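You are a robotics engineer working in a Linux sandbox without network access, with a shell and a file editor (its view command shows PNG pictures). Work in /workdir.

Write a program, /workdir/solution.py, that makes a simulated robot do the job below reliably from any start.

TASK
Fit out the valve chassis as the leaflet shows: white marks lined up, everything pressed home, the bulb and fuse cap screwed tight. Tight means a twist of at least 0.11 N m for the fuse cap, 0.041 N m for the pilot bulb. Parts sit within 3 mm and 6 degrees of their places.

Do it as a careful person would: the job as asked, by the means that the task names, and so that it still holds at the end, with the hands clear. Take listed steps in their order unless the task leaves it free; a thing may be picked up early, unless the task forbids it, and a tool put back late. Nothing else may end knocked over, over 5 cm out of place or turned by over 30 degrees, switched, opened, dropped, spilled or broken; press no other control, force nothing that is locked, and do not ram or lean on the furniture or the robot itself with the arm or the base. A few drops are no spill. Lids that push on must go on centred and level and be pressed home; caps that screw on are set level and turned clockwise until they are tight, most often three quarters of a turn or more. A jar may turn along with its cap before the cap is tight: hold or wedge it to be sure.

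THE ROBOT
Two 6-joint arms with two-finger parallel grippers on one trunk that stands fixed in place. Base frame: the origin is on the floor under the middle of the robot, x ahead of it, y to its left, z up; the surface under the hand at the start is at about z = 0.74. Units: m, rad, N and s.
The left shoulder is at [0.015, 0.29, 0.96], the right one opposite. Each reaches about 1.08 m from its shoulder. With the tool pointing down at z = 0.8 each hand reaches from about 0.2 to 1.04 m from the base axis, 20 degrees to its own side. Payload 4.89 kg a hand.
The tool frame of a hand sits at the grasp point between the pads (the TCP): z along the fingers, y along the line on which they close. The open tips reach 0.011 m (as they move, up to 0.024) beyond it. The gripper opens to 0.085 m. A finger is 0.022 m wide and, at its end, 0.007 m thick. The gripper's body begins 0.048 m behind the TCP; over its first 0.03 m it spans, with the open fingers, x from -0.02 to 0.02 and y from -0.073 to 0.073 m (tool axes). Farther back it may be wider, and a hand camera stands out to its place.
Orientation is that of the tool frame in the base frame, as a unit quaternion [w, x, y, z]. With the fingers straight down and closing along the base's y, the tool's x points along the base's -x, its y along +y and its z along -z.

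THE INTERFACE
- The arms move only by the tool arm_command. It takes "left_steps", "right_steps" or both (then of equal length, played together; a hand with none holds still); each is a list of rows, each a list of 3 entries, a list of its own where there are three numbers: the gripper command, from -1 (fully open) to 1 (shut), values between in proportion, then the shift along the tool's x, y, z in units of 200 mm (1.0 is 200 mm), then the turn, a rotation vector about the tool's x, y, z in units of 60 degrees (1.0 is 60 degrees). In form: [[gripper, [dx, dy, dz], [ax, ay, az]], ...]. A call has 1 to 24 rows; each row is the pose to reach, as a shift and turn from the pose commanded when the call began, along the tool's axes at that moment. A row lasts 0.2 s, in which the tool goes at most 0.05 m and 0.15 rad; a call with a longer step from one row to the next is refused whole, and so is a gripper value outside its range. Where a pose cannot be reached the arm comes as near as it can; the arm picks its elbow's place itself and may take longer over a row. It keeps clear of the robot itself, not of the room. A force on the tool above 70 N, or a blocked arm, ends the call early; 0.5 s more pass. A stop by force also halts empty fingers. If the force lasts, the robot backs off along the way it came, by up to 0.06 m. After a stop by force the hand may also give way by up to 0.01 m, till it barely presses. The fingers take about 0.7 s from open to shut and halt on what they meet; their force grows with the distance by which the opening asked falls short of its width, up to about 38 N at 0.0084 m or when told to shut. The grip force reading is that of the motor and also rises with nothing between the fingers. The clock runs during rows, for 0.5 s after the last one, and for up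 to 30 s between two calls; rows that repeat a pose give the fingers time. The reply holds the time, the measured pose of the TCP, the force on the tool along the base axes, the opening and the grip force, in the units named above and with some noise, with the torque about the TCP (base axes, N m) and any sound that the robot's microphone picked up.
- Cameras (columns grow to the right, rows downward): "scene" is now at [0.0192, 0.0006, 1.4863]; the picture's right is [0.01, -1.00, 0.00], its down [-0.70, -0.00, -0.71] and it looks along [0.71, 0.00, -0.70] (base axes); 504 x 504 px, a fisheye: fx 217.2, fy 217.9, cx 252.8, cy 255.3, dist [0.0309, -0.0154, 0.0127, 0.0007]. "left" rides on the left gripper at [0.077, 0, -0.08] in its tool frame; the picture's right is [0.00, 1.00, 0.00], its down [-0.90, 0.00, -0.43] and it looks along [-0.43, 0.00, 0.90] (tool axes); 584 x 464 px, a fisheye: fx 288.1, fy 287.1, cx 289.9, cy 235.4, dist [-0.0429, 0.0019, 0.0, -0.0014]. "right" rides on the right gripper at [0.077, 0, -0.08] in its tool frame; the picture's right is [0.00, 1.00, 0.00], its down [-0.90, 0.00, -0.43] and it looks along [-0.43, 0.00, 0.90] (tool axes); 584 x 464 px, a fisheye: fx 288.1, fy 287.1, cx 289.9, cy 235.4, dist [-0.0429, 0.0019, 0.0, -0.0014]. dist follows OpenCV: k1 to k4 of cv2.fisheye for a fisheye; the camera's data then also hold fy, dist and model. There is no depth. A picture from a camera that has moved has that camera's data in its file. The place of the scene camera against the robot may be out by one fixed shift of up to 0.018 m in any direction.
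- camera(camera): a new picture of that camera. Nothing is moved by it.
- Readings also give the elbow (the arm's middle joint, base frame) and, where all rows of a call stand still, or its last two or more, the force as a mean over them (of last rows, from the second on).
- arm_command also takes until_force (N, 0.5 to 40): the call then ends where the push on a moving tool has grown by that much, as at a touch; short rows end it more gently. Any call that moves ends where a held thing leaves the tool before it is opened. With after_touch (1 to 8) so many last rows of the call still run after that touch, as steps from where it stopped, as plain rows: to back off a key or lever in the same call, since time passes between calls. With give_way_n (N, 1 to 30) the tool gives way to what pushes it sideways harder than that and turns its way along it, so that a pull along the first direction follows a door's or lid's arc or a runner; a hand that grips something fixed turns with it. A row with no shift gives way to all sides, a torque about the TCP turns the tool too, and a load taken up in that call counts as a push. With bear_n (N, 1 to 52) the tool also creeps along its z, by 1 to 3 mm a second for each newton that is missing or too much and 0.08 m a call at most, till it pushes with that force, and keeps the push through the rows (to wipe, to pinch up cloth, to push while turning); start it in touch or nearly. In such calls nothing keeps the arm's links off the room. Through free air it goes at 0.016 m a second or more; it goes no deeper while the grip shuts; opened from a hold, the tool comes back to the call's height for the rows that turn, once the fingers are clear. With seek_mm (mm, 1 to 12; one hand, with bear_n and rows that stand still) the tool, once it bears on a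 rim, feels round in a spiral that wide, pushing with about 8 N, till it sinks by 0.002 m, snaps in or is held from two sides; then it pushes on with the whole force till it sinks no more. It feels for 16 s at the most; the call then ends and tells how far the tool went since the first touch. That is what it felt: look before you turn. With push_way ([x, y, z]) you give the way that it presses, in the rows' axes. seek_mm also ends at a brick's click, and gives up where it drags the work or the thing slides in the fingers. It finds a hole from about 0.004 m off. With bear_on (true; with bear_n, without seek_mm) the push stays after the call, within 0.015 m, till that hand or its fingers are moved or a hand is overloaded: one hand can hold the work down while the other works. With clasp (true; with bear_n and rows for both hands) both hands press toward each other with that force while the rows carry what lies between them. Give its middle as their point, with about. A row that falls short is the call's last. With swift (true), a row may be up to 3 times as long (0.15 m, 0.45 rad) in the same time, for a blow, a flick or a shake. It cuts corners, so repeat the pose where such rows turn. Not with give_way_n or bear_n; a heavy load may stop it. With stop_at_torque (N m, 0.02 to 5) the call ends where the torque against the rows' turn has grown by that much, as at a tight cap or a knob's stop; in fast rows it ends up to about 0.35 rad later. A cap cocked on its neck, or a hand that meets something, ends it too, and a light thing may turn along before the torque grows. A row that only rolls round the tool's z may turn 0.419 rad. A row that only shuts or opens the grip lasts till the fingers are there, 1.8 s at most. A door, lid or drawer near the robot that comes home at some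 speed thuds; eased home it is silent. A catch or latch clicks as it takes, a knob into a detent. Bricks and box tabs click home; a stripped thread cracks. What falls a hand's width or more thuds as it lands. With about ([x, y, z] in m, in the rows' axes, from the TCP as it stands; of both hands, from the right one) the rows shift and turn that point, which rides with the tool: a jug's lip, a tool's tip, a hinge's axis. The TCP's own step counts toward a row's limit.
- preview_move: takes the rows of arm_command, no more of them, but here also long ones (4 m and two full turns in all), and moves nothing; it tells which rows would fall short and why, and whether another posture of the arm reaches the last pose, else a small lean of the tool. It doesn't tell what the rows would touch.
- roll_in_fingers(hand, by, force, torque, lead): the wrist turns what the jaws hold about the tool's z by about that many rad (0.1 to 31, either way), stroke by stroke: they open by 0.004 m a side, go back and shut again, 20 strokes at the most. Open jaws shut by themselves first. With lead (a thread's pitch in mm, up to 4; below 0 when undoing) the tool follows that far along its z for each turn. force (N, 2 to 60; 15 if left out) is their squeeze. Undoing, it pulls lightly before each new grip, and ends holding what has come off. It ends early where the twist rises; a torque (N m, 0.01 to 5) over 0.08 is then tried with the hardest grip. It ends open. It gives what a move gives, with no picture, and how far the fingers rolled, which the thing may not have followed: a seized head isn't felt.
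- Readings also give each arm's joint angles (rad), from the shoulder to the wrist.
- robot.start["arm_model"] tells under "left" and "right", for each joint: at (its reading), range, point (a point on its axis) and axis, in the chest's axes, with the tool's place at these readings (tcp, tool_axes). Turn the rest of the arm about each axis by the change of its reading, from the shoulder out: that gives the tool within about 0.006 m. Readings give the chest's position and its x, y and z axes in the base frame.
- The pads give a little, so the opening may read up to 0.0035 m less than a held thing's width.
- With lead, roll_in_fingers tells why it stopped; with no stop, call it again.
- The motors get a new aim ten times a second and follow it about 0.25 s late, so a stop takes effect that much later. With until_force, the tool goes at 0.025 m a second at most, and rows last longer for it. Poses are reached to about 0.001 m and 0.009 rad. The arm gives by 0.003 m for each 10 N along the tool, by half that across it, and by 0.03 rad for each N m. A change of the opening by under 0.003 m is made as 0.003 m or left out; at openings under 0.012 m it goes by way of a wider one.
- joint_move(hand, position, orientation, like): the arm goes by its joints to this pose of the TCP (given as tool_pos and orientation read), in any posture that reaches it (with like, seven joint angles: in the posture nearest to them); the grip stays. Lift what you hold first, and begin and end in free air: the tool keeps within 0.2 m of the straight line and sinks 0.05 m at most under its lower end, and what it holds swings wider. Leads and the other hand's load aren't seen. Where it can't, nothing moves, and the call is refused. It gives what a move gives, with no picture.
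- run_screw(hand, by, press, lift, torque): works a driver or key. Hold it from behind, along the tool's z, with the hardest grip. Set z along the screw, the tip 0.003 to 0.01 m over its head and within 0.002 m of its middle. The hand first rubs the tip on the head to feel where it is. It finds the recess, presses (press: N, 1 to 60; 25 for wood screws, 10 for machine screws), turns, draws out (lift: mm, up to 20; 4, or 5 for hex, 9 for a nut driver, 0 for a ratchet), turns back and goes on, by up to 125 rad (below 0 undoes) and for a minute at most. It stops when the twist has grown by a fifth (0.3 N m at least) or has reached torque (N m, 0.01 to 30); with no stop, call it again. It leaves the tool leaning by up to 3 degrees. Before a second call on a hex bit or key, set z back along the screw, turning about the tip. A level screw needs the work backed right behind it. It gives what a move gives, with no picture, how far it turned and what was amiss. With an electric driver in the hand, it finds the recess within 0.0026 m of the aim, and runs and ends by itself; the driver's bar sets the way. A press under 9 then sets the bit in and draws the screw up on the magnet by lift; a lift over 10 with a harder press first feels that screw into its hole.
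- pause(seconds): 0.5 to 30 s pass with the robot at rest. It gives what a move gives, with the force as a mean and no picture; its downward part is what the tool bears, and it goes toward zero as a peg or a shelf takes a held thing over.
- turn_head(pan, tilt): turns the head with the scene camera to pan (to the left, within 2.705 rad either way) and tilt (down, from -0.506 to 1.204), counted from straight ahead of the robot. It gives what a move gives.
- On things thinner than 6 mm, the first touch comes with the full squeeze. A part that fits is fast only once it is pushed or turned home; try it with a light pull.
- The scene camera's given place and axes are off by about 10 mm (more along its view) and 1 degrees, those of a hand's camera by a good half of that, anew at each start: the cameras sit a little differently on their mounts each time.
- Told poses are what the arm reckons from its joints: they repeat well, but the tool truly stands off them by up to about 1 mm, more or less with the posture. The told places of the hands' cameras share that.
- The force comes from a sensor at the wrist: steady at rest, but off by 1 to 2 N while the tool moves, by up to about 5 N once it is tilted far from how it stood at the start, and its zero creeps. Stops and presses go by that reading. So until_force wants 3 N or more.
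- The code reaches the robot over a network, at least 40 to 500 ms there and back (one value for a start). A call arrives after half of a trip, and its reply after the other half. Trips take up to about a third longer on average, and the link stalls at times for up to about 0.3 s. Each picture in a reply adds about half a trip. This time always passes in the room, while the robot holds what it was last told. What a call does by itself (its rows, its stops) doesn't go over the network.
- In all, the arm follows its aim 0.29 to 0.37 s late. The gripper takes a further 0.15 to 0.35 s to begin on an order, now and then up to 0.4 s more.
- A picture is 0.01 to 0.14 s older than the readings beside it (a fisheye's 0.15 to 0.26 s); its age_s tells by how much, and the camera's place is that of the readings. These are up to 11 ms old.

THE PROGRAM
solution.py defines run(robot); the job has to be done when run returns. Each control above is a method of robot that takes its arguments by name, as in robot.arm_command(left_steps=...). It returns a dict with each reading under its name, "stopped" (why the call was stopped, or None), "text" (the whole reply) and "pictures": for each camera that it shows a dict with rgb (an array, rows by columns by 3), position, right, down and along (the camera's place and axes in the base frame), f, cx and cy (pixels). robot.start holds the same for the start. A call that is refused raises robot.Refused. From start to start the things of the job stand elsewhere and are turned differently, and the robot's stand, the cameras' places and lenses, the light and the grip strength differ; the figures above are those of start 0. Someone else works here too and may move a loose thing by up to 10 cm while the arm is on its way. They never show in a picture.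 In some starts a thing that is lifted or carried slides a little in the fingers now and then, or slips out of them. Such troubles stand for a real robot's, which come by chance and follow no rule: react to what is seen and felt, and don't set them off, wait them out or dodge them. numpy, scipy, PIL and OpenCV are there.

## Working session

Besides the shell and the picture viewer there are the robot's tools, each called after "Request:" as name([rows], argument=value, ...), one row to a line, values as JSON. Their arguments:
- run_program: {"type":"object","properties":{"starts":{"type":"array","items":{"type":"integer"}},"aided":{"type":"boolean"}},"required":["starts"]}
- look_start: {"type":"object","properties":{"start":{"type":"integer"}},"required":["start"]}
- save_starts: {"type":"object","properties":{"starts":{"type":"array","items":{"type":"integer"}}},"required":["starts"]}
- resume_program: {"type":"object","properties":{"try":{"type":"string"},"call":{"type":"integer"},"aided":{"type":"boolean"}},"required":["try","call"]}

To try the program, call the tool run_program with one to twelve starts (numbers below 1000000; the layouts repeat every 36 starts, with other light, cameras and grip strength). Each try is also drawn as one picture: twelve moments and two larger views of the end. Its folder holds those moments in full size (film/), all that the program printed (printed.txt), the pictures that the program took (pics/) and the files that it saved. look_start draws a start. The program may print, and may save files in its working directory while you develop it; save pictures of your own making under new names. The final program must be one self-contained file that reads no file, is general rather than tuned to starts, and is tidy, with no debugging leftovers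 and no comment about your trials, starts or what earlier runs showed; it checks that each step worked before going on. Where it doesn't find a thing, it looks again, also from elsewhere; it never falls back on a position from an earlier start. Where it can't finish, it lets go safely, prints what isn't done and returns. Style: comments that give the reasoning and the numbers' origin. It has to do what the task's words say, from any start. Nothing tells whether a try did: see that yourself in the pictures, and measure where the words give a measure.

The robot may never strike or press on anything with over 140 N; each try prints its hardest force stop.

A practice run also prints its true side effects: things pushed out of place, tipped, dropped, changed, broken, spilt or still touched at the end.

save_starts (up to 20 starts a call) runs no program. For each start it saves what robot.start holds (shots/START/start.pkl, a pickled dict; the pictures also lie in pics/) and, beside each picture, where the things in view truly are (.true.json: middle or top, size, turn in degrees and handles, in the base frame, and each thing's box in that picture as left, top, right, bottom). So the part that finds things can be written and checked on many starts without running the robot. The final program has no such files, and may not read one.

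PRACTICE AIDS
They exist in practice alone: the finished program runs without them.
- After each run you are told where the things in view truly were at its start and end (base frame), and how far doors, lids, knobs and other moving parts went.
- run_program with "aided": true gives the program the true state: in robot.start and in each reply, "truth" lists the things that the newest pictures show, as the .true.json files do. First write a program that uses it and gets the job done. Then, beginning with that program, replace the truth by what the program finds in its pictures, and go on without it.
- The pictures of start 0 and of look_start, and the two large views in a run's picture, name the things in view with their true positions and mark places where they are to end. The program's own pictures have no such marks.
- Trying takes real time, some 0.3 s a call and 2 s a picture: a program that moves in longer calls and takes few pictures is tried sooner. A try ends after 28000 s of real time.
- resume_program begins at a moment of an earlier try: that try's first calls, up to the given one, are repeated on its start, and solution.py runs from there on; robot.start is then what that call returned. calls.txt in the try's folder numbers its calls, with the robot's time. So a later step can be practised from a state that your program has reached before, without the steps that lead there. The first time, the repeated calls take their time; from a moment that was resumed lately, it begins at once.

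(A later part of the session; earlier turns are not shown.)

```bash
cd /workdir; cat src/75_surveying* src/55_in_hand*; cat dev/stub.py dev/harness.py dev/plan.py dev/build.py dev/core.py
```

```text
# ---------------------------------------------------------------- keeping track of the bench

class Surveyor(Mover):
    """Finds the bench and what is on it, and keeps that knowledge fresh."""

    def __init__(self, robot):
        super().__init__(robot)
        self.chassis, self.ground = None, None
        self.loose, self.fitted = [], []  # parts that lie about, and those on the chassis; all are in things as well
        self.wanted = Counter(name for name, _ in JOB)  # how many of each kind aren't fitted yet

    def forget(self, part):
        self.loose.remove(part)
        self.things.remove(part)

    def on_chassis(self, points):
        return self.ground.under(points) > BENCH_TOP + (DECK - 5) * MM

    def get_bearings(self):
        """Find the bench, the chassis and the leaflet from well in front of where things stand."""
        views = [self.view_of(hand, self.robot.start["pictures"][hand.name]) for hand in self.hands]
        for x, y, z in ((0.52, 0.17, 1.05), (0.55, 0.35, 1.12), (0.6, 0.17, 1.15)):
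            self.travel({h: pose([x, y * SIDE[h.name], z], axes(X / 5 - Z, -X)) for h in self.hands})
            views += [self.look(hand) for hand in self.hands]
            bench = find_bench(views)
            if bench is None:
                continue
            things = [bench]
            for name in ("chassis", "leaflet"):
                things.append(find_furniture([Sight(v, things) for v in views], Ground(things), name))
                if things[-1] is None:
                    break
            else:
                self.chassis, things[2].shape, self.things = things[1], LEAFLET_STAND, things
                return views
        raise Trouble("the chassis and the leaflet aren't both to be seen")

    def rolled_views(self, hand):
        """Views of the chassis for finding a camera's mount.

        Four differ by a roll of the wrist alone, which shows where the camera is from the tool's
        axis. Two more, over the chassis's ends, tell a turned camera from a turned chassis."""
        centre = self.chassis.T[:3, 3] + Z * (SOCKET_TOP + 5) * MM
        slant, heading, distance = grid(np.arange(0, 41, 10) * DEG, np.arange(12) * 30 * DEG, [0.125, 0.16])
        away = level(heading) * np.sin(slant)[:, None] + np.outer(np.cos(slant), Z)
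        q = inverse(hand.name, pose(centre + away * distance[:, None], axes(-away, -X)))
        q = np.repeat(q[:, None], 4, 1)
        q[..., 5] = np.array([-135, -45, 45, 135]) * DEG
        tools = forward(hand.name, np.nan_to_num(q, nan=3.0))[0]
        best = first_good(ranked(hand.strain(tools).mean(1) + slant + distance), lambda batch: np.array(
            [hand.at(T).gaps(self.things, 0.04).min() > 0.035 for T in tools[batch]]), batch=1)
        if best is None:
            raise Trouble(f"the {hand.name} hand can't get over the chassis")
        self.travel({hand: tools[best, 0]})
        views = [self.look(hand)]
        for tool in tools[best, 1:]:
            self.roll_to(hand, tool)
            views.append(self.look(hand))
        for end in (-0.12, 0.12):
            views += self.look_at({hand: centre + end * self.chassis.T[:3, 0] + Z * 0.01}, 0.2)
        return views

    def roll_to(self, hand, tool):
        """Rows that only roll may be three times as long as others."""
        angle = turn_of(inv(hand.aim) @ tool)[2]
        count = int(abs(angle) / 0.35) + 1
        if not self.play({hand: hand.aim @ spin(Z, angle * np.arange(1, count + 1) / count)}, hold=2):
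            raise Trouble("stopped in a roll: " + self.halt)

    def look_at(self, points, distance, **wishes):
        """A view of each hand's point; both at once where the arms leave each other room."""
        goals = {hand: self.vantage(hand, point, distance, **wishes)[1] for hand, point in points.items()}
        goals = {hand: T for hand, T in goals.items() if T is not None}
        together = len(goals) == 2 and self.clearance([goals[h][None] for h in self.hands])[0] > 0.012
        views = []
        for group in [goals] if together else [{hand: T} for hand, T in goals.items()]:
            self.travel(group)
            views += [self.look(hand) for hand in group]
        return views

    def calibrate_cameras(self, earlier):
        """Find each camera's true mount, and bring both arms to one frame: that of the chassis they both see."""
        seen, views = {}, list(earlier)
        for hand in self.hands:
            for _ in range(3):
                own = self.rolled_views(hand)
                mount, seen[hand], support = calibrate(own, self.chassis)
                if support.mean() > 0.68:
                    break
                self.chassis.T = self.chassis_in(own).T
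            else:
                raise Trouble(f"the {hand.name} camera's pictures don't fit the chassis")
            hand.mount, self.chassis.T, views = mount, seen[hand], views + own
        self.chassis.T = between(*seen.values(), [0.5])[0]
        self.chassis.T[2, 3] = BENCH_TOP
        for hand in self.hands:
            hand.offset = self.chassis.T[:3, 3] - seen[hand][:3, 3]
            hand.aim = pose(hand.offset) @ hand.aim
            for view in views:
                if view.hand == hand.name:
                    view.camera = pose(hand.offset) @ view.tool @ hand.mount
        return views

    def chassis_in(self, views):
        things = [t for t in self.things if t.name in ("bench", "leaflet")]
        chassis = find_furniture([Sight(v, things) for v in views], Ground(things), "chassis")
        if chassis is None:
            raise Trouble("the chassis isn't to be seen")
        return chassis

    def check_chassis(self):
        """See whether the chassis still stands where it did; if not, find it anew, with all that is on it."""
        hand = next(hand for hand in self.hands if not hand.part)
        views = []
        for end in (-0.1, 0.1):
            views += self.look_at({hand: place(self.chassis.T, np.array([[end, -0.03, 0.05]]))[0]}, 0.3, things=[])
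        T, support = fitted_upright(views, self.chassis, self.things)
        if support < 0.45:
            found = self.chassis_in(views)
            carried = [Thing(t.name, t.shape, found.T @ inv(self.chassis.T) @ t.T) for t in self.fitted]
            T, support = fitted_upright(views, found, carried)
        if support < 0.45:
            raise Trouble("the chassis can't be made out")
        move = T @ inv(self.chassis.T)
        if norm(T[:3, 3] - self.chassis.T[:3, 3]) > 2 * MM or norm(turn_of(move)) > 0.7 * DEG:
            for thing in [self.chassis] + self.fitted:
                thing.T = move @ thing.T
            self.ground = Ground(self.things)

    def sweep(self, shift=(0, 0)):
        """Views from above of all the bench within reach of the chassis: they overlap by about half."""
        centre = self.chassis.T[:3, 3] + [*shift, 0.01]
        views = []
        for x, y in ((-0.15, 0.17), (-0.13, 0.4), (0.03, 0.42), (0.17, 0.4), (0.17, 0.22), (0.02, 0.22), (0.15, 0.06)):
            views += self.look_at({h: centre + [x, y * SIDE[h.name], 0] for h in self.hands}, 0.25)
        return views

    def survey(self):
        views = self.calibrate_cameras(self.get_bearings())
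        close = self.sweep()
        self.things[0] = find_bench(views[:4] + close) or self.things[0]
        sights = [Sight(v, self.things) for v in close + views[-12::2]]
        for name in ("rack", "board"):
            thing = find_furniture(sights, Ground(self.things[:2]), name)
            if thing:
                thing.T = fitted_upright([s.view for s in sights if norm(s.eye - thing.middle) < 0.33], thing,
                                         self.things)[0]
                self.things.append(thing)
                for sight in sights:
                    sight.add(thing, 0.5 * MM)
        self.ground = Ground(self.things)
        self.find_missing(sights)

    def find_missing(self, sights, near=None):
        held = [hand.part for hand in self.hands if hand.part]
        missing = self.wanted - Counter(part.name for part in self.loose + held)
        for name in CLUES:
            if missing[name]:
                found = find_parts(sights, self.ground, name, missing[name], near)
                self.loose += found
                self.things += found

    def refresh(self, views, point, radius=0.11):
        """Check the loose parts near the point against fresh views; look there for those that are missing."""
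        near = [part for part in self.loose if norm(part.middle - point) < radius]
        near.sort(key=lambda part: -part.middle[2])  # the tall ones may hide the low ones
        sights = [Sight(v, [t for t in self.things if t not in near]) for v in views]
        for part in near:
            # A part that these views hardly show is left as it was; so is a leaning one that is still there.
            find = weighed(sights, part.name, part.T)
            if find.pixels > 0.12 * part.shape.skin[3] * (290 / 0.2) ** 2:
                if lies_plainly(part.name, self.ground, part.T):
                    find = weighed(sights, part.name, adjusted(sights, self.ground, part.name, part.T, 0.5, 600, True))
                if find.worth < 0.5:
                    self.forget(part)
                    continue
                part.T = find.T
            for sight in sights:
                sight.add(part, 1.5 * MM)
        self.find_missing(sights, (point, radius + 0.1))

    def look_over(self, point):
        """Look at a place on the bench from two sides, and take in what lies there now."""
        point, views = np.append(point[:2], self.ground.under(point) + 0.02), []
        hand = self.hands[int(point[1] < 0)]
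        hand = self.other(hand) if hand.part else hand
        for _ in range(2):
            views += self.look_at({hand: point}, 0.24, shun=[v.camera[:3, 3] for v in views], things=[])
        if views:
            self.refresh(views, point, 0.17)

    def search(self):
        """Go over the whole bench again, from other places than before, and find all loose parts anew."""
        views = self.sweep(RANDOM.uniform(-0.06, 0.06, 2))
        for part in list(self.loose):
            self.forget(part)
        self.find_missing([Sight(v, self.things) for v in views])


# ---------------------------------------------------------------- a part in a hand

@lru_cache(maxsize=None)
def opaque(name):
    """The part without what takes its colour from what lies behind or around it."""
    return Shape(*[s for s in SHAPES[name].solids if s.colour not in EDGE_TRUST])


def grip_in(views, things, name, grip, spread):
    """The part's pose in the holding tool's frame, and the share of its edges that the views bear out.

    The holder rolls between the views and the camera stays. So the pictures also tell how far the
    two arms' reckonings disagree, and that error drops out."""
    station = pose(Z * np.clip(inv(grip)[2, 3], 0, length_of(name)))

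    def changed(grip, x):
        pivot = grip @ station
        return pose(x[..., :3] + pivot[:3, 3], turn(x[..., 3:6]) @ pivot[:3, :3]) @ inv(station)

    def by_edges(start):
        fit = fit_edges(views, SHAPES[name], lambda x, v: (pose(x[6:]) @ v.camera, v.holder @ changed(start, x)),
                        [2 * MM, 0.3 * MM, 2 * MM, 0.005, 0.04, 0.005] + [0.4 * MM] * 3, 3, (4, 3, 2, 1.5), 1.2 * MM)
        return changed(start, fit.x), fit.support.mean()

    sights = [Sight(v, things, with_room=True) for v in views]

    def value(x):
        return sum(merit([s], opaque(name), s.view.holder @ changed(grip, x), 500) for s in sights)

    # Between flat pads a part can slide along them and swing about the line on which they close.
    slides = spread * np.array([2.5 * MM, 0.2 * MM, 2.5 * MM, 0, 0.06, 0])
    return max([by_edges(grip)] + [by_edges(changed(grip, climb(value, np.zeros(6), slides, 7))) for _ in range(2)],
               key=lambda fit: fit[1])


def as_seen(view, name, grip):
    """The held part's pose in the room, shifted to where this one view shows its outline."""
    T = view.holder @ grip
    fit = fit_edges([view], SHAPES[name], lambda x, v: (v.camera, pose(x) @ T), [0.5 * MM] * 3, 2, (3, 2, 1.5), 1.2 * MM)
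    return pose(fit.x) @ T


def hole_contrast(view, name, grip, height):
    """How much darker the middle of the part's end at that height is than the ring round it (log)."""
    T, (middle, inner, outer) = as_seen(view, name, grip), KINDS[name].hole

    def brightness(radii):
        points = level(ROLLS)[:, None] * radii[:, None] * MM + Z * height
        return view.sample(view.pixels(place(inv(view.camera) @ T, points))).max(-1) + 6

    ring = brightness(np.linspace(inner, outer, 6)).max(1)
    return np.log(np.median(ring) / np.median(brightness(np.linspace(0, middle, 6)).max(1)))


def mark_scores(views, name, grip):
    """For each degree round the part's base: how much whiter than the base it is over the base's whole height."""
    band = SHAPES[name].solids[2]
    heights = band.T[2, 3] + (band.half[2] - 1.2 * MM) * np.linspace(-1, 1, 7)
    out = level((np.arange(360) - 90) * DEG)
    points = (out * band.radii[0])[None] + np.outer(heights, Z)[:, None]
    total, count = np.zeros((2, 360))
    for view in views:
        T = as_seen(view, name, grip)
        eye, room = view.camera[:3, 3], place(T, points.reshape(-1, 3))
        uv = view.pixels(place(inv(view.camera), room))
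        seen = (view.inside(uv) & unhidden(eye, room, [Thing(name, SHAPES[name], T)], view.body)).reshape(7, 360)
        facing = np.sum(unit((inv(T) @ view.camera)[:3, 3] - points[3]) * out, 1)
        usable = (seen.sum(0) >= 4) & (facing > 0.25)
        if usable.sum() < 25:
            continue
        # White is high in the weakest colour. Print leaves the base's ends bare, the mark doesn't.
        white = np.log(view.sample(uv.reshape(7, 360, 2)).min(-1) + 25)
        white = np.where(seen, white, np.inf).min(0)[usable]
        total[usable] += (white - np.median(white)) * facing[usable] ** 4
        count[usable] += facing[usable] ** 4
    return np.where(count > 0, total / np.maximum(count, 1e-9), np.nan)


def mark_in(views, name, grip):
    """The angle about the part's axis from its frame's -y to its white mark; None if that doesn't show."""
    scores = mark_scores(views, name, grip)
    # The stripe is about 12 degrees wide, with bare base on both sides.
    inner = np.mean([np.roll(scores, k) for k in range(-3, 4)], 0)
    sides = np.maximum(*[np.mean([np.roll(scores, s * k) for k in range(11, 15)], 0) for s in (-1, 1)])
    stripe = np.nan_to_num(inner - sides, nan=-1.0)
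    peak = stripe.argmax()
    if stripe[peak] < 0.35:
        return None
    around = np.arange(peak - 11, peak + 12)
    weights = np.clip(np.nan_to_num(scores[around % 360]) - sides[peak] - 0.3 * stripe[peak], 0, 0.4 * stripe[peak])
    angle = np.average(around, weights=weights)
    # A coil's mark is in the middle of one of its four faces.
    return (90 * round(angle / 90) if name == "coil" else angle) * DEG
import sys; sys.path.insert(0,'/workdir/dev')
from harness import *
def run(robot): dev_run(robot)
"""Dev: wraps src with logging. log.txt = calls, rec/*.pkl = recorded arguments of perception functions."""
import sys, os, time, pickle, traceback, io
sys.path.insert(0,'/workdir/dev')
import core
from core import *
LOG=None; T0=time.time(); N=[0]; CELL=[None]; PICS={}
def log(*a):
    global LOG
    LOG=LOG or open('log.txt','w',buffering=1); print(*a,file=LOG)
def say(*a): log(*a); print(*a)
def brief(r,hs):
    o=''
    for h in hs:
        if h+'_tool_pos' in r: o+=' %s p%s F%s M%s w%.1f g%.0f'%(h[0],(np.array(r[h+'_tool_pos'])*1000).round(1).tolist(),np.round(r[h+'_wrist_force'],1).tolist(),np.round(r[h+'_wrist_torque'],3).tolist(),r[h+'_width']*1000,r[h+'_grip_force'])
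    x=[l for l in r['text'].split('\n') if not l.startswith(('time','left_','right_','chest','head pan','stopped in')) and 'joints allow' not in l and l.strip()]
    return o+(' STOP '+r['stopped'][:110] if r.get('stopped') else '')+(' '+str(x)[:260] if x else '')
class Proxy:
    def __init__(s,robot): s.r=robot; s.start=robot.start; s.Refused=robot.Refused; s.truth={}; s.t=0
    def __getattr__(s,name):
        f=getattr(s.r,name)
        def g(**k):
            r=f(**k); N[0]+=1; s.t=r.get('time',s.t)
            if name=='camera':
                log(N[0],'camera',k['camera']); s.seen=r.get('truth')
                for x in s.seen or []: s.truth[x['name'],tuple(x['centre'])]=x
                p=r['pictures'][k['camera']]; PICS[id(p['rgb'])]=N[0]
            else:
                hs=[h for h in SIDE if h+'_steps' in k or k.get('hand')==h] or list(SIDE)
                log(N[0],'t%.1f'%s.t,len(k.get(hs[0]+'_steps',[])),{a:b for a,b in k.items() if not a.endswith('_steps')} or '',brief(r,hs))
            return r
        return g
class Pick(pickle.Pickler):
    def persistent_id(s,o):
        if isinstance(o,Proxy): return ('robot',)
        if isinstance(o,Shape):
            for n,v in SHAPES.items():
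                if v is o: return ('shape',n)
            return ('solids',o.solids)
        if isinstance(o,np.ndarray) and o.dtype==np.uint8 and o.ndim==3: return ('jpg',cv2.imencode('.jpg',o,[cv2.IMWRITE_JPEG_QUALITY,97,cv2.IMWRITE_JPEG_SAMPLING_FACTOR,cv2.IMWRITE_JPEG_SAMPLING_FACTOR_444])[1].tobytes())
class Unpick(pickle.Unpickler):
    def persistent_load(s,p):
        return None if p[0]=='robot' else SHAPES[p[1]] if p[0]=='shape' else Shape(*p[1]) if p[0]=='solids' else cv2.imdecode(np.frombuffer(p[1],np.uint8),1)
def dump(tag,o):
    os.makedirs('rec',exist_ok=True)
    with open('rec/%04d_%s.pkl'%(N[0],tag),'wb') as f: Pick(f).dump(o)
def load(fn): return Unpick(open(fn,'rb')).load()
def short(v):
    if isinstance(v,Hand): return v.name
    if isinstance(v,Thing): return '%s%s'%(v.name,(v.middle*1000).round(1).tolist())
    if isinstance(v,np.ndarray) and v.shape==(4,4): return '<%s z%s>'%((v[:3,3]*1000).round(1).tolist(),v[:3,2].round(3).tolist())
    if isinstance(v,np.ndarray): return str(v.round(2).tolist()) if v.size<7 else '..'
    if isinstance(v,(float,np.floating)): return '%.3g'%v
    if isinstance(v,(tuple,list)): return '('+' '.join(map(short,v))+')' if len(v)<6 else '..'
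    return str(v) if isinstance(v,(str,int,bool,type(None))) else '..'
def watch(owner,name,record=False):
    f=getattr(owner,name)
    def g(*a,**k):
        t=time.process_time()
        if record: dump(name,(a,k,getattr(CELL[0].robot,'seen',None)))
        try: r=f(*a,**k)
        except Trouble as e: log('#',name,'TROUBLE',e); raise
        log('#',name,' '.join(short(x) for x in a if isinstance(x,(Hand,Thing,str))),'->',short(r),'cpu %.1f'%(time.process_time()-t)); return r
    setattr(owner,name,g)
def instrument():
    for n in ('grip_in','calibrate','hole_contrast'): watch(core,n,True)
    for n in ('mark_in','fitted_upright'): watch(core,n)
    for n in ('refresh','located'): watch(Job,n,True)
    for n in ('survey','pick_up','plan_pick','hand_over','make_ready','bring_over','enter','push','put_in','straddle','unscrew','screw_tight','press_top','lay_down','search','look_over','check_chassis'): watch(Job,n)
    f=Job.find_missing
    def fm(s,sights,near=None):
        if near is None: dump('find_missing',(s,[x.view for x in sights]))
        n=len(s.loose); f(s,sights,near)
        if s.loose[n:]: log('# found',*[short(p) for p in s.loose[n:]])
    Job.find_missing=fm
    foot=Fitter.foot
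    def ft(hand): r=foot(hand); log('# foot %.1f'%r); return r
    Fitter.foot=staticmethod(ft)
    rec=Job.recover
    def rc(s): dump('state',s); rec(s)
    Job.recover=rc
    fit=Job.fit
    def ff(s,name,at): log('## FIT',name,at,'t',s.robot.t,'N',N[0]); fit(s,name,at)
    Job.fit=ff
    core.print=say
def begin(robot,state=None):
    instrument(); p=Proxy(robot)
    if state:
        c=load(state); c.robot=p; N[0]=int(os.path.basename(state)[:4])
    else: c=Job(p)
    CELL[0]=c; return c
def dev_run(robot,state=None,first=None,last=19):
    c=begin(robot,state)
    try:
        if not state: c.survey()
        for step in JOB[len(c.fitted) if first is None else first:last]: c.fit(*step)
    except (Trouble,robot.Refused) as e: say('STOPPED',len(c.fitted),e)
    dump('state',c); c.stand_clear()
    for e in (-0.08,0.08): dump('final',(c.look_at({c.hands[1]:place(c.chassis.T,np.array([[e,-0.05,0.08]]))[0]},0.2,side=unit(Z-1.5*c.chassis.T[:3,1]),things=[]),c.things))
    c.travel({})
def start_number(): return int(os.getcwd().split('start')[-1])
"""plan.py STATE.pkl...: offline pick planning in the job's order"""
import sys,glob; sys.path.insert(0,'/workdir/dev')
from harness import *
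def fake(c):
    def play(paths,hold=0,**o):
        for h,p in paths.items(): h.aim=h.tool=p[-1]
        return True
    c.play=play
for fn in sys.argv[1:]:
    c=load(fn); fake(c); c.doubtful=[]; o=[]; t0=time.time()
    for name,at in JOB:
        seat=c.seat_of(name,at); finals=c.final_costs(name,seat)
        for k in range(4):
            part=c.choose(name,finals)
            awkward=[t for t in c.loose if t.name==name]
            obstacles=c.propped_by(part) if part else awkward+[n for t in awkward for n in c.neighbours(t,0.04)]
            ob=next((t for t in obstacles if c.plan_pick(t)),None)
            if not ob: break
            cost,h,g,w=c.plan_pick(ob); h.part,h.grip,h.opening=ob,inv(g),pinch(ob.name,g)[0]; h.aim=h.tool=pose(Z*.07)@ob.T@g; was=short(ob); c.forget(ob)
            try: c.lay_down(h)
            except Trouble as e: o.append('TROUBLE %s'%e); h.part=None; ob.T=pose([.3,0,.9]); h.aim=h.tool=h.rest
            ob.T[2,3]+=0.004; c.loose.append(ob); c.things.append(ob); o.append('\n  SHIFT %s %s %.1f tool%s -> %s z%.2f\n '%(was,h.name[0],cost,short((ob.T@g)[:3,2]),short(ob),ob.T[2,2]))
        if part is None:
            o.append('NONE:%s'%[short(t) for t in awkward]); part=awkward[0] if awkward else None
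        else:
            cost,h,g,w=c.plan_pick(part,finals) or (99,c.hands[0],0,0); o.append('%s%.1f'%(h.name[0].upper(),cost))
        if part is None: part=Thing(name,SHAPES[name],seat); c.things.append(part)
        else: c.loose.remove(part)
        part.T=seat; c.fitted.append(part)
        if KINDS[name].torque: o.append('(%s)'%' '.join((lambda r:'%.1f/%.0f'%(r[0],r[2]/DEG) if r else '-')(c.turning_room(h,part)) for h in c.hands))
    print(fn.split('/')[-1 if 'tmp' in fn else 1],' '.join(o),'%.0fs'%(time.time()-t0),flush=True)
import glob
s=''.join(open(f).read() for f in sorted(glob.glob('/workdir/src/[0-9]*.py')))
open('/workdir/solution.py','w').write(s); compile(s,'solution.py','exec')
L=s.split('\n'); print(len(L),'lines; long:',[(i+1,len(l)) for i,l in enumerate(L) if len(l)>120])
"""Dev: load src/*.py into this namespace, plus drawing helpers."""
import glob as _g, pickle, json, time, sys
for _f in sorted(_g.glob('/workdir/src/[0-9]*.py')): exec(compile(open(_f).read(),_f,'exec'))
np.set_printoptions(suppress=True,linewidth=200,precision=3)
def wrap(angle): return (angle + np.pi) % (2 * np.pi) - np.pi
def save(fn,rgb): cv2.imwrite(fn,np.ascontiguousarray(rgb[...,::-1]))
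def tile(ims,n):
    ims=list(ims)
    while len(ims)%n: ims.append(ims[0]*0)
    return np.vstack([np.hstack(ims[i:i+n]) for i in range(0,len(ims),n)])
MOUNT0=pose([0.077,0,-0.08],np.array([[0,1,0],[-0.9025,0,-0.4307],[-0.4307,0,0.9025]]).T); MOUNT0[:3,:3]=turn(turn_of(MOUNT0))
CAL0={'left':np.array([-0.0047,0.0004,0.0029,-0.0112,0.002,0.0024]),'right':np.array([0.0077,0.003,-0.011,0.0008,0.0045,0.0075])}
def mount(x): return pose(MOUNT0[:3,3]+x[:3],turn(x[3:6])@MOUNT0[:3,:3])
def oldview(p,x=np.zeros(6)):
    h=p['hand']; body=[Thing('hand',gripper(p['w'][k]),p['T'][k]) for k in SIDE]
    v=View(p,h,p['T'][h],mount(x),body); v.p=p; return v
def draw(v,things,zoom=2,hide=(),step=0.002,centre=None,size=None,gain=1.0,vis=True):
    im=np.clip(cv2.resize(v.rgb,None,fx=zoom,fy=zoom,interpolation=cv2.INTER_CUBIC).astype(float)*gain,0,255).astype(np.uint8)
    for t in things:
        eye=(inv(t.T)@v.camera)[:3,3]; P=place(t.T,np.vstack([s.outline(eye,step)[0] for s in t.shape.solids]))
        if vis: P=P[unhidden(v.camera[:3,3],P,things,hide)]
        uv=np.rint((v.pixels(place(inv(v.camera),P))+0.5)*zoom-0.5).astype(int)
        ok=(uv>=0).all(1)&(uv[:,0]<im.shape[1])&(uv[:,1]<im.shape[0]); im[uv[ok,1],uv[ok,0]]=(0,255,0)
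    if centre is not None:
        c=(v.pixels(place(inv(v.camera),np.array([centre])))[0]*zoom).astype(int); w,h=size
        im=np.pad(im,((h,h),(w,w),(0,0))); c=np.clip(c,0,[im.shape[1]-2*w,im.shape[0]-2*h]); im=im[c[1]+h-h//2:c[1]+2*h-h//2,c[0]+w-w//2:c[0]+2*w-w//2]
    return im
X0=np.array([-5.217,0.912,3.809,-7.931,3.313,1.719,6.843,2.866,-11.157,0.536,7.803,6.857])*1e-3
def view0(p): return oldview(p,X0[:6] if p['hand']=='left' else X0[6:])
def plane(v,o,ex,ey,w,h,res,tick=0.01):
    a,b=np.meshgrid((np.arange(w)-w/2)*res,(np.arange(h)-h/2)*res); P=np.asarray(o)+a[...,None]*ex+b[...,None]*ey
    im=v.sample(v.pixels((P-v.camera[:3,3])@v.camera[:3,:3])).astype(np.uint8)
    for k in range(-60,61):
        x=int(w/2+k*tick/res); y=int(h/2+k*tick/res); n=10 if k%5==0 else 4
        if 0<=x<w: im[:n,x]=im[-n:,x]=im[h//2-n//2:h//2+n//2,x]=(255,255,0)
        if 0<=y<h: im[y,:n]=im[y,-n:]=im[y,w//2-n//2:w//2+n//2]=(255,255,0)
    return im
```

```bash
cd /workdir; export OMP_NUM_THREADS=1 OPENBLAS_NUM_THREADS=1; (python3 dev/plan.py tmp/st/000?.pkl > tmp/planA.txt 2>&1 &) ; timeout 570 python3 dev/plan.py tmp/st/001?.pkl > tmp/planB.txt 2>&1; cat tmp/planA.txt tmp/planB.txt
```

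```text
0000.pkl L1.3 L2.1 L1.3 R2.4 R1.6 R1.6 L1.7 L1.1 L2.2 R1.1 R1.3 L1.6 R4.6 (1.8/0 1.8/0) R0.5 R1.7 R1.9 (1.7/0 1.7/0) R0.1 R0.2 R0.1 37s
0001.pkl L1.6 L1.1 L1.2 R2.9 L1.6 L1.6 L1.8 TROUBLE no clear way for the arms 
  SHIFT coil[987.7, 67.7, 756.3] l 1.8 tool[0.92, -0.38, -0.0] -> coil[300.0, 0.0, 942.0] z1.00
  R0.2 TROUBLE no clear way for the arms 
  SHIFT coil[968.9, 251.7, 756.1] l 0.6 tool[0.99, -0.13, -0.0] -> coil[300.0, 0.0, 942.0] z1.00
  R0.2 R1.2 R2.2 R2.5 R5.1 (1.8/0 1.8/0) R0.5 R1.7 R0.1 (1.7/0 1.7/0) R0.1 R0.7 R0.1 25s
0002.pkl L2.4 L1.2 L1.2 L1.2 R1.6 R1.6 L1.7 R1.2 L1.5 R1.2 R1.1 L1.2 L2.5 (1.8/0 1.8/0) R0.5 R1.5 R0.1 (1.7/0 1.7/0) R0.1 R0.1 R0.1 22s
0003.pkl L1.3 L1.1 L1.1 L1.3 L1.7 L1.6 L1.6 L1.2 L1.2 R1.1 L1.2 L1.1 R3.2 (1.8/0 1.8/0) L0.5 R1.5 R1.9 (1.7/0 1.7/2) L0.3 L1.6 L0.1 26s
0004.pkl L1.7 L2.8 L1.1 L1.2 R1.6 R1.6 L1.6 L1.2 L1.2 R1.1 R1.1 R1.2 R2.4 (1.8/0 1.8/0) L0.5 R1.7 L0.1 (1.7/0 1.7/0) L0.1 R0.1 R0.1 28s
0005.pkl L1.5 L1.1 L1.1 L1.2 L1.7 R2.4 L5.1 L1.1 L1.2 R1.2 L1.1 R1.3 R2.7 (1.8/0 1.8/0) L0.5 R1.9 R0.1 (1.7/0 1.7/0) L0.1 R0.2 R0.1 40s
0006.pkl L1.4 L1.1 R1.6 L2.8 L1.6 L1.6 L2.1 L1.1 L2.6 R1.1 R1.1 R1.4 R5.0 (1.8/0 1.8/0) R0.5 R1.6 R0.1 (1.6/0 1.7/0) R0.1 L3.4 R0.1 29s
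0007.pkl R1.6 L1.1 L1.1 L1.3 R1.6 L1.6 L1.7 R1.1 L1.1 R1.1 R1.1 R2.2 R2.8 (1.7/0 1.8/0) R0.5 R1.1 R0.1 (1.7/0 1.7/0) L0.1 R0.1 R0.1 25s
0008.pkl L1.4 R1.1 L1.1 L1.2 L1.6 L1.6 R1.6 L1.2 R1.4 L1.3 R1.4 R1.2 L2.4 (1.8/0 1.8/0) R0.6 R1.6 R0.9 (1.7/0 1.7/0) L0.1 L0.1 R0.1 25s
0010.pkl L1.3 L4.7 L1.3 TROUBLE no clear way for the arms 
  SHIFT small valve[839.6, 257.7, 753.6] l 0.9 tool[1.0, -0.0, -0.0] -> small valve[300.0, 0.0, 942.0] z1.00
  L2.0 L0.2 L1.6 L1.7 L1.2 L1.2 R1.2 R1.2 R1.5 R2.4 (1.8/0 1.8/0) R0.5 R1.6 R1.2 (1.7/0 1.7/0) R0.1 R2.6 R0.1 41s
0011.pkl L1.3 L0.1 L1.1 L1.2 R1.6 R1.6 L1.6 L1.1 L1.1 R1.1 L1.1 R1.1 TROUBLE no clear way for the arms 
  SHIFT bulb[651.1, -173.3, 746.1] r 2.8 tool[0.99, -0.13, -0.0] -> bulb[300.0, 0.0, 917.5] z1.00
  L0.1 (1.8/0 1.8/0) L0.5 L2.6 R0.2 (1.7/0 1.7/0) R0.2 R3.5 L0.1 27s
0012.pkl L1.4 L1.2 L1.1 L1.2 R1.6 L1.6 L1.6 L1.1 L1.1 R1.1 L1.1 L1.1 R2.5 (1.8/0 1.7/0) L0.6 R1.6 R0.2 (1.7/0 1.7/0) R0.1 R0.1 R0.1 23s
0013.pkl R1.4 L1.5 L1.1 L1.1 R1.5 L1.6 TROUBLE no clear way for the arms 
  SHIFT coil[609.4, 217.5, 763.9] r 0.1 tool[0.87, -0.0, -0.5] -> coil[300.0, 0.0, 942.0] z1.00
  L1.7 L0.2 L2.2 R1.2 R1.3 R2.8 R2.6 (1.7/0 1.8/0) R1.4 R1.7 R0.2 (1.7/0 1.7/0) R0.2 R0.2 R0.2 33s
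0014.pkl L1.4 L1.4 L1.1 L1.2 L1.8 L1.6 L1.6 L1.2 L1.6 L1.7 R1.1 R1.1 TROUBLE no clear way for the arms 
  SHIFT bulb[882.5, -299.1, 746.5] r 1.4 tool[1.0, -0.0, -0.0] -> bulb[300.0, 0.0, 917.5] z1.00
  L0.2 (1.8/0 1.8/0) L0.9 R1.9 R2.1 (1.7/3 1.6/7) R0.2 R4.2 R0.3 23s
0015.pkl R1.3 L1.2 L1.2 R2.0 R1.6 L1.6 L1.6 L1.1 R1.3 R1.1 R1.1 L1.3 L2.5 (1.8/0 1.8/0) R0.5 R1.1 R0.1 (1.7/0 1.7/0) R0.1 R0.1 R0.2 25s
0016.pkl L1.3 L1.2 R1.1 L1.2 R1.6 L1.7 L2.4 R1.1 L1.1 R1.1 R1.1 R1.1 R3.1 (1.8/0 1.8/0) L0.6 R1.6 R0.1 (1.7/0 1.7/0) L0.1 R0.1 L0.1 27s
0017.pkl L1.9 R2.0 L1.1 L1.1 L1.6 L1.6 L1.7 L1.1 R1.1 R1.1 L1.1 L1.2 R2.4 (1.8/0 1.8/0) L0.6 R2.5 L1.9 (1.7/0 1.7/0) R0.1 R0.6 R0.1 24s
0018.pkl L2.6 R1.8 L1.4 R2.4 R1.6 L1.7 L1.8 L1.7 L1.1 R1.1 R1.2 R2.8 R2.7 (1.8/0 1.8/0) L0.8 R1.5 R1.9 (1.7/0 1.8/3) R0.1 R0.1 L0.1 27s
0019.pkl L1.7 L1.1 L1.5 L2.3 L1.6 L1.6 L1.9 L0.8 L2.1 R1.1 R1.1 R3.0 R3.0 (1.8/0 1.8/0) R0.5 R1.6 R2.2 (1.7/0 1.7/0) R0.1 R0.1 R0.1 28s
```

```bash
cd /workdir; cat src/40_views* src/45_colours*
```

```text
# ---------------------------------------------------------------- pictures

class View:
    """A hand camera's picture, with where that hand stood and what of the robot may be in it."""

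    def __init__(self, picture, hand, tool, mount, body, holder=None):
        self.rgb = np.asarray(picture["rgb"])
        self.focal = np.array([picture["f"], picture["fy"]], np.float32)
        self.centre = np.array([picture["cx"], picture["cy"]], np.float32)
        self.dist = [float(k) for k in picture["dist"]]
        self.hand, self.tool, self.camera, self.body = hand, tool, tool @ mount, body
        self.holder = holder  # the other hand's tool pose

    def stretch(self, angle):
        k, a2 = self.dist, angle * angle
        return 1 + a2 * (k[0] + a2 * (k[1] + a2 * (k[2] + a2 * k[3])))

    def pixels(self, p):
        """Fisheye projection of points in the camera's frame."""
        r = np.sqrt(p[..., 0] ** 2 + p[..., 1] ** 2) + 1e-9
        angle = np.minimum(np.arctan2(r, p[..., 2]), 1.4)
        return p[..., :2] * (angle * self.stretch(angle) / r)[..., None] * self.focal + self.centre

    def inside(self, uv):
        """The picture ends at its frame and at the lens's image circle."""
        height, width = self.rgb.shape[:2]
        u, v = uv[..., 0], uv[..., 1]
        return ((u > 1) & (u < width - 2) & (v > 1) & (v < height - 2)
                & ((u - self.centre[0]) ** 2 + (v - self.centre[1]) ** 2 < (width / 2 - 8) ** 2))

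    def sample(self, uv):
        return cv2.remap(self.rgb.astype(np.float32), uv.astype(np.float32), None, cv2.INTER_LINEAR)


def unhidden(eye, points, solid_things, body):
    """Which points the eye sees. Things are shrunk a little, as the points lie on them; the robot is grown."""
    distance = norm(points - eye)
    rays, seen = (points - eye) / distance[:, None], np.ones(len(points), bool)
    for things, grow in ((solid_things, -0.25 * MM), (body, 1.5 * MM)):
        for thing in things:
            for _, near, depth in thing.hits(eye, rays, grow):
                seen[near[depth < distance[near]]] = False
    return seen


def find_edges(view, uv, normals, reach, slide):
    """For outline points: how far along its normal the picture's edge lies (px), and how clear it is.

    With slide, the outline as a whole may first move by that many pixels to where it fits best."""
    steps = np.arange(-(reach + 1.5 * slide) - 1, reach + 1.5 * slide + 1.01, 0.5)
    tangents = normals[:, ::-1] * [-1, 1]
    across = uv[:, None] + steps[:, None] * normals[:, None]
    profile = sum(view.sample(across + k * tangents[:, None]) for k in (-1, 0, 1)) / 3
    slope = norm(ndimage.gaussian_filter1d(profile, 1.6, axis=1, order=1))
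    clear = slope / (slope + 0.03 * profile.mean(2) + 2.0)
    expected = np.zeros(len(uv))
    if slide:
        shifts = np.stack(grid(*[np.arange(-slide, slide + 1.0)] * 2), 1)
        index = np.rint((shifts @ normals.T - steps[0]) * 2).astype(int)
        soft = ndimage.gaussian_filter1d(clear ** 2, reach / 2, axis=1)
        expected = normals @ shifts[soft[np.arange(len(uv)), index].sum(1).argmax()]
    peak = np.zeros(slope.shape, bool)
    peak[:, 1:-1] = (slope[:, 1:-1] >= slope[:, :-2]) & (slope[:, 1:-1] > slope[:, 2:])
    merit = peak * clear * np.maximum(1 - ((steps - expected[:, None]) / (reach + 0.5)) ** 2, 0)
    best, rows = np.clip(merit.argmax(1), 1, len(steps) - 2), np.arange(len(uv))
    before, at, after = (slope[rows, best + k] for k in (-1, 0, 1))
    offset = steps[best] + 0.25 * (before - after) / np.minimum(before - 2 * at + after, -1e-6)
    found = merit[rows, best] > 0
    return np.where(found, offset, 0), np.where(found, clear[rows, best], 0)


# Glass shows only a faint outline, a ring of pins has no smooth one, and not each face of a coil has its label.
EDGE_TRUST = {"glass": 0.25, "mirror": 0.5, "pins": 0, "label": 0}


class EdgeFit(NamedTuple):
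    x: np.ndarray
    support: np.ndarray  # for each view: the share of the outline that lies on an edge


def fit_edges(views, shape, locate, spread, slide, reaches=(4, 3, 2, 1.5), step=3 * MM, others=()):
    """Least squares on edges: the numbers x that lay the shape's outline on the pictures' edges.

    locate(x, view) gives the poses of the camera and of the shape; x = 0 is the first guess and
    spread its uncertainty. Edges are searched anew, and nearer by, in each round."""
    def seen(x, view, points):
        camera, T = locate(x, view)
        return view.pixels(place(inv(camera) @ T, points))

    def misfit(x):
        return np.concatenate([np.sum((seen(x, v, points) - goal) * normals, 1)
                               for v, points, goal, normals, *_ in matches])

    x, spread = np.zeros(len(spread)), np.asarray(spread)
    for reach in reaches:
        matches = []
        for view in views:
            camera, T = locate(x, view)
            eye = (inv(T) @ camera)[:3, 3]
            lines = [s.outline(eye, step) for s in shape.solids]
            trust = np.repeat([EDGE_TRUST.get(s.colour, 1) for s in shape.solids], [len(line[0]) for line in lines])
            points, tangents = map(np.vstack, zip(*lines))
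            keep = (trust > 0) & view.inside(seen(x, view, points)) & unhidden(
                camera[:3, 3], place(T, points), [Thing("", shape, T), *others], view.body)
            points, tangents = points[keep], tangents[keep]
            if len(points) < 8:
                continue
            uv = seen(x, view, points)
            normals = unit(seen(x, view, points + 0.1 * MM * tangents) - uv)[:, ::-1] * [-1, 1]
            offset, clear = find_edges(view, uv, normals, reach, slide)
            matches.append((view, points, uv + offset[:, None] * normals, normals, clear ** 2, trust[keep]))
        if not matches:
            return EdgeFit(x, np.zeros(1))
        clear, trust = np.concatenate([m[4:] for m in matches], 1)
        for scale in (reach + slide, reach / 2, reach / 4, reach / 4):
            r = misfit(x)
            J = np.stack([(misfit(x + 1e-5 * e) - r) / 1e-5 for e in np.eye(len(x))], 1)
            weight = trust * clear / (1 + (r / scale) ** 2)
            x = x - np.linalg.solve(J.T * weight @ J + np.diag(spread ** -2.0), J.T * weight @ r + x / spread ** 2)
        slide = 0
    good = np.split((np.abs(misfit(x)) < 0.8) & (clear > 0.1), np.cumsum([len(m[1]) for m in matches])[:-1])
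    return EdgeFit(x, np.array([np.average(g, weights=m[5]) for g, m in zip(good, matches)]))


# ---------------------------------------------------------------- finding things by their colours
# Each material as the cameras see it once the picture is scaled to give the bench its usual
# colour: a shaded and a lit sample, and the scatter about the line between them (in log units).

BENCH_COLOUR = np.array([70.0, 90.0, 115.0])
COLOURS = {
    "room": ((70, 78, 78), (190, 195, 190), 0.12),
    "robot": ((10, 10, 10), (90, 90, 90), 0.15),
    "bench": ((54, 70, 90), (89, 112, 141), 0.035),
    "wood": ((140, 114, 77), (209, 173, 121), 0.035),
    "hole": ((18, 10, 3), (83, 65, 39), 0.092),
    "deck": ((115, 121, 115), (246, 250, 249), 0.035),
    "side": ((20, 28, 36), (73, 81, 84), 0.059),
    "socket": ((37, 28, 23), (94, 84, 81), 0.054),
    "paper": ((60, 60, 56), (270, 262, 250), 0.06),
    "black": ((8, 9, 10), (57, 61, 63), 0.075),
    "dark": ((2, 3, 3), (57, 66, 74), 0.094),
    "red": ((71, 15, 12), (155, 73, 66), 0.166),
    "maroon": ((18, -1, -1), (77, 17, 16), 0.244),
    "yellow": ((96, 73, 30), (232, 185, 93), 0.140),
    "blue": ((10, 27, 81), (64, 92, 174), 0.138),
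    "copper": ((40, 17, 7), (255, 147, 64), 0.244),
    "label": ((110, 50, 20), (255, 250, 240), 0.25),
    "glass": ((17, 21, 23), (87, 89, 93), 0.111),
    "mirror": ((15, 19, 24), (112, 120, 126), 0.128),
    "pins": ((38, 39, 39), (164, 167, 170), 0.101),
    "silver": ((80, 87, 89), (253, 255, 258), 0.046),
    "steel": ((77, 63, 44), (223, 214, 202), 0.051),
    "brass": ((131, 101, 31), (300, 273, 133), 0.122),
    "opal": ((120, 123, 113), (272, 271, 255), 0.038),
    "ivory": ((89, 87, 72), (332, 321, 281), 0.047),
    "lacquer": ((109, 11, 8), (207, 74, 71), 0.181),
    "brown": ((14, 8, 6), (135, 107, 74), 0.191),
}
COLOUR = {name: i for i, name in enumerate(COLOURS)}
LEVELS = 56
# The most that a pixel can tell against a material: little, if it shows what is behind or around it.
DOUBT = np.array([{"glass": -0.5, "mirror": -0.3, "pins": -1.0}.get(name, -2.5) for name in COLOURS], np.float32)


def log_colour(rgb):
    return np.log(np.asarray(rgb, float) + 10)


@lru_cache(maxsize=None)
def colour_tables():
    """Log likelihood of each colour code for each material, as a thing's own and as its background.

    The tails are heavy (Student's t), for highlights and print. A background may also be
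    covered by any other thing, so that a neighbour's pixels favour no one."""
    low, high = log_colour([0, 300])
    codes = np.stack(grid(*[np.linspace(low, high, LEVELS)] * 3), 1)
    own = []
    for shaded, lit, scatter in COLOURS.values():
        shaded, lit = log_colour(shaded), log_colour(lit)
        cov = np.outer(lit - shaded, lit - shaded) / 7 + np.eye(3) * scatter ** 2
        d = codes - (shaded + lit) / 2
        own.append(-0.5 * np.log(np.linalg.det(cov)) - 4 * np.log1p(np.sum(d @ np.linalg.inv(cov) * d, 1) / 5))
    own = np.array(own, np.float32)
    return own, np.log(0.85 * np.exp(own) + 0.15 * np.exp(own).mean(0))


@lru_cache(maxsize=4)
def ray_grid(size, focal, centre, dist):
    """The ray of each block of 2 x 2 pixels, in the camera's frame."""
    v, u = grid(np.arange(0.5, size[0], 2), np.arange(0.5, size[1], 2))
    d = (np.stack([u, v], 1) - centre) / focal
    angles = np.linspace(0, 1.4, 200)
    angle = np.interp(norm(d), angles * np.polyval([*dist[::-1], 1], angles ** 2), angles)
    return np.c_[unit(d) * np.sin(angle)[:, None], np.cos(angle)].astype(np.float32)


class Sight:
    """A view set against the things known so far: for each pixel, what should lie there and how far off."""

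    def __init__(self, view, things, with_room=False):
        self.view, self.eye, self.things = view, view.camera[:3, 3], []
        self.height, self.width = view.rgb.shape[:2]
        self.rays = ray_grid(view.rgb.shape[:2], tuple(view.focal), tuple(view.centre),
                             tuple(view.dist)) @ view.camera[:3, :3].T.astype(np.float32)
        v, u = grid(np.arange(0, self.height, 2), np.arange(0, self.width, 2))
        self.depth = np.where(view.inside(np.stack([u, v], 1)), 9.0, 0.0).astype(np.float32)
        self.material = np.full(len(self.depth), COLOUR["room"], np.uint8)
        for thing in view.body:
            self.add(thing, 2.5 * MM)
        for thing in things:
            self.add(thing, (-5 if thing.name == "bench" else 0.5) * MM)
        if not with_room:
            self.depth[self.material == COLOUR["room"]] = 0
        # Exposure and colour cast differ from picture to picture; the blue bench tells both.
        rgb = view.rgb[::2, ::2].reshape(-1, 3).astype(float)
        open_bench = (self.material == COLOUR["bench"]) & (self.depth > 0) & (self.depth < 0.7)
        blue = rgb[open_bench & (rgb[:, 2] > 1.25 * rgb[:, 0] + 5) & (rgb[:, 2] < 2.4 * rgb[:, 0])]
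        gain = BENCH_COLOUR / np.median(blue, 0) if len(blue) > 300 else np.ones(3)
        low, high = log_colour([0, 300])
        smooth = cv2.GaussianBlur(view.rgb.astype(np.float32), (0, 0), 0.6)
        steps = np.rint((log_colour(smooth * gain) - low) / (high - low) * (LEVELS - 1)).clip(0, LEVELS - 1)
        self.code = (steps @ [LEVELS ** 2, LEVELS, 1]).astype(np.int32).ravel()

    def add(self, thing, grow=0.0):
        self.things.append(thing)
        for solid, near, depth in thing.hits(self.eye, self.rays, grow):
            front = depth < self.depth[near]
            self.depth[near[front]], self.material[near[front]] = depth[front], COLOUR[solid.colour]

    def evidence(self, p, colours):
        """For points in the camera's frame: whether they show, and the log odds of those materials there."""
        uv = self.view.pixels(p) + 0.5
        u = uv[..., 0].astype(np.int32).clip(0, self.width - 1)
        v = uv[..., 1].astype(np.int32).clip(0, self.height - 1)
        block, code = (v >> 1) * (self.width // 2) + (u >> 1), self.code[v * self.width + u]
        own, background = colour_tables()
        shows = np.sqrt(np.einsum("...i,...i", p, p)) < self.depth[block] + 3 * MM
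        return shows, (own[colours, code] - background[self.material[block], code]).clip(-2.5, 2.0)

    def weigh(self, shape, T, samples):
        """The solid angle that each sample of the shape's skin fills at the poses T, and its evidence."""
        points, normals, colours = (a[:samples] for a in shape.skin[:3])
        seen_from = (inv(self.view.camera) @ T).astype(np.float32)
        p = place(seen_from, points)
        facing = -np.einsum("...i,...i", p, normals @ np.swapaxes(seen_from[..., :3, :3], -1, -2))
        shows, odds = self.evidence(p, colours)
        area = shape.skin[3] / len(points)
        return np.maximum(facing, 0) * shows * area / np.einsum("...i,...i", p, p) ** 1.5, np.maximum(odds, DOUBT[colours])

    def faces(self, point):
        return bool(self.view.inside(self.view.pixels(place(inv(self.view.camera), point[None])))[0])


def merit(sights, shape, T, samples):
    """Sum of the evidence over all pixels that the shape would cover."""
    return sum(np.sum(np.prod(s.weigh(shape, T, samples), 0), -1) for s in sights)


def likeness(sights, shape, T):
    """Mean evidence over the shape (up to 2; over 1 for the right thing), and the pixels that it rests on."""
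    weights, odds = np.concatenate([s.weigh(shape, T, 1500) for s in sights], -1)
    return float(weights @ odds / max(weights.sum(), 1e-9)), float(weights.sum() * sights[0].view.focal[0] ** 2)


def halo(sights, shape, T):
    """Mean evidence just outside the shape's outline: high where it is only a piece of something larger."""
    points, normals, colours = (a[:1500] for a in shape.skin[:3])
    total, count = 0.0, 1e-9
    for sight in sights:
        seen_from = inv(sight.view.camera) @ T
        p = place(seen_from, points + 4 * MM * normals)
        grazing = np.abs(np.sum(unit(p) * (normals @ seen_from[:3, :3].T), 1)) < 0.3
        shows, odds = sight.evidence(p, colours)
        weight = grazing * shows / np.sum(p * p, 1)
        total, count = total + weight @ odds, count + weight.sum()
    return total / count


def climb(value, x, spread, rounds, batch=48):
    """Cross-entropy search for a maximum near x: sample, keep the best, narrow."""
    x, spread = np.array(x, float), np.array(spread, float)
    for _ in range(rounds):
        xs = x + spread * RANDOM.standard_normal((batch, len(x)))
        xs[0] = x
        best = xs[np.argsort(value(xs))[-batch // 6:]]
        x, spread = best.mean(0), 0.5 * spread + 0.5 * best.std(0)
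    return x
```

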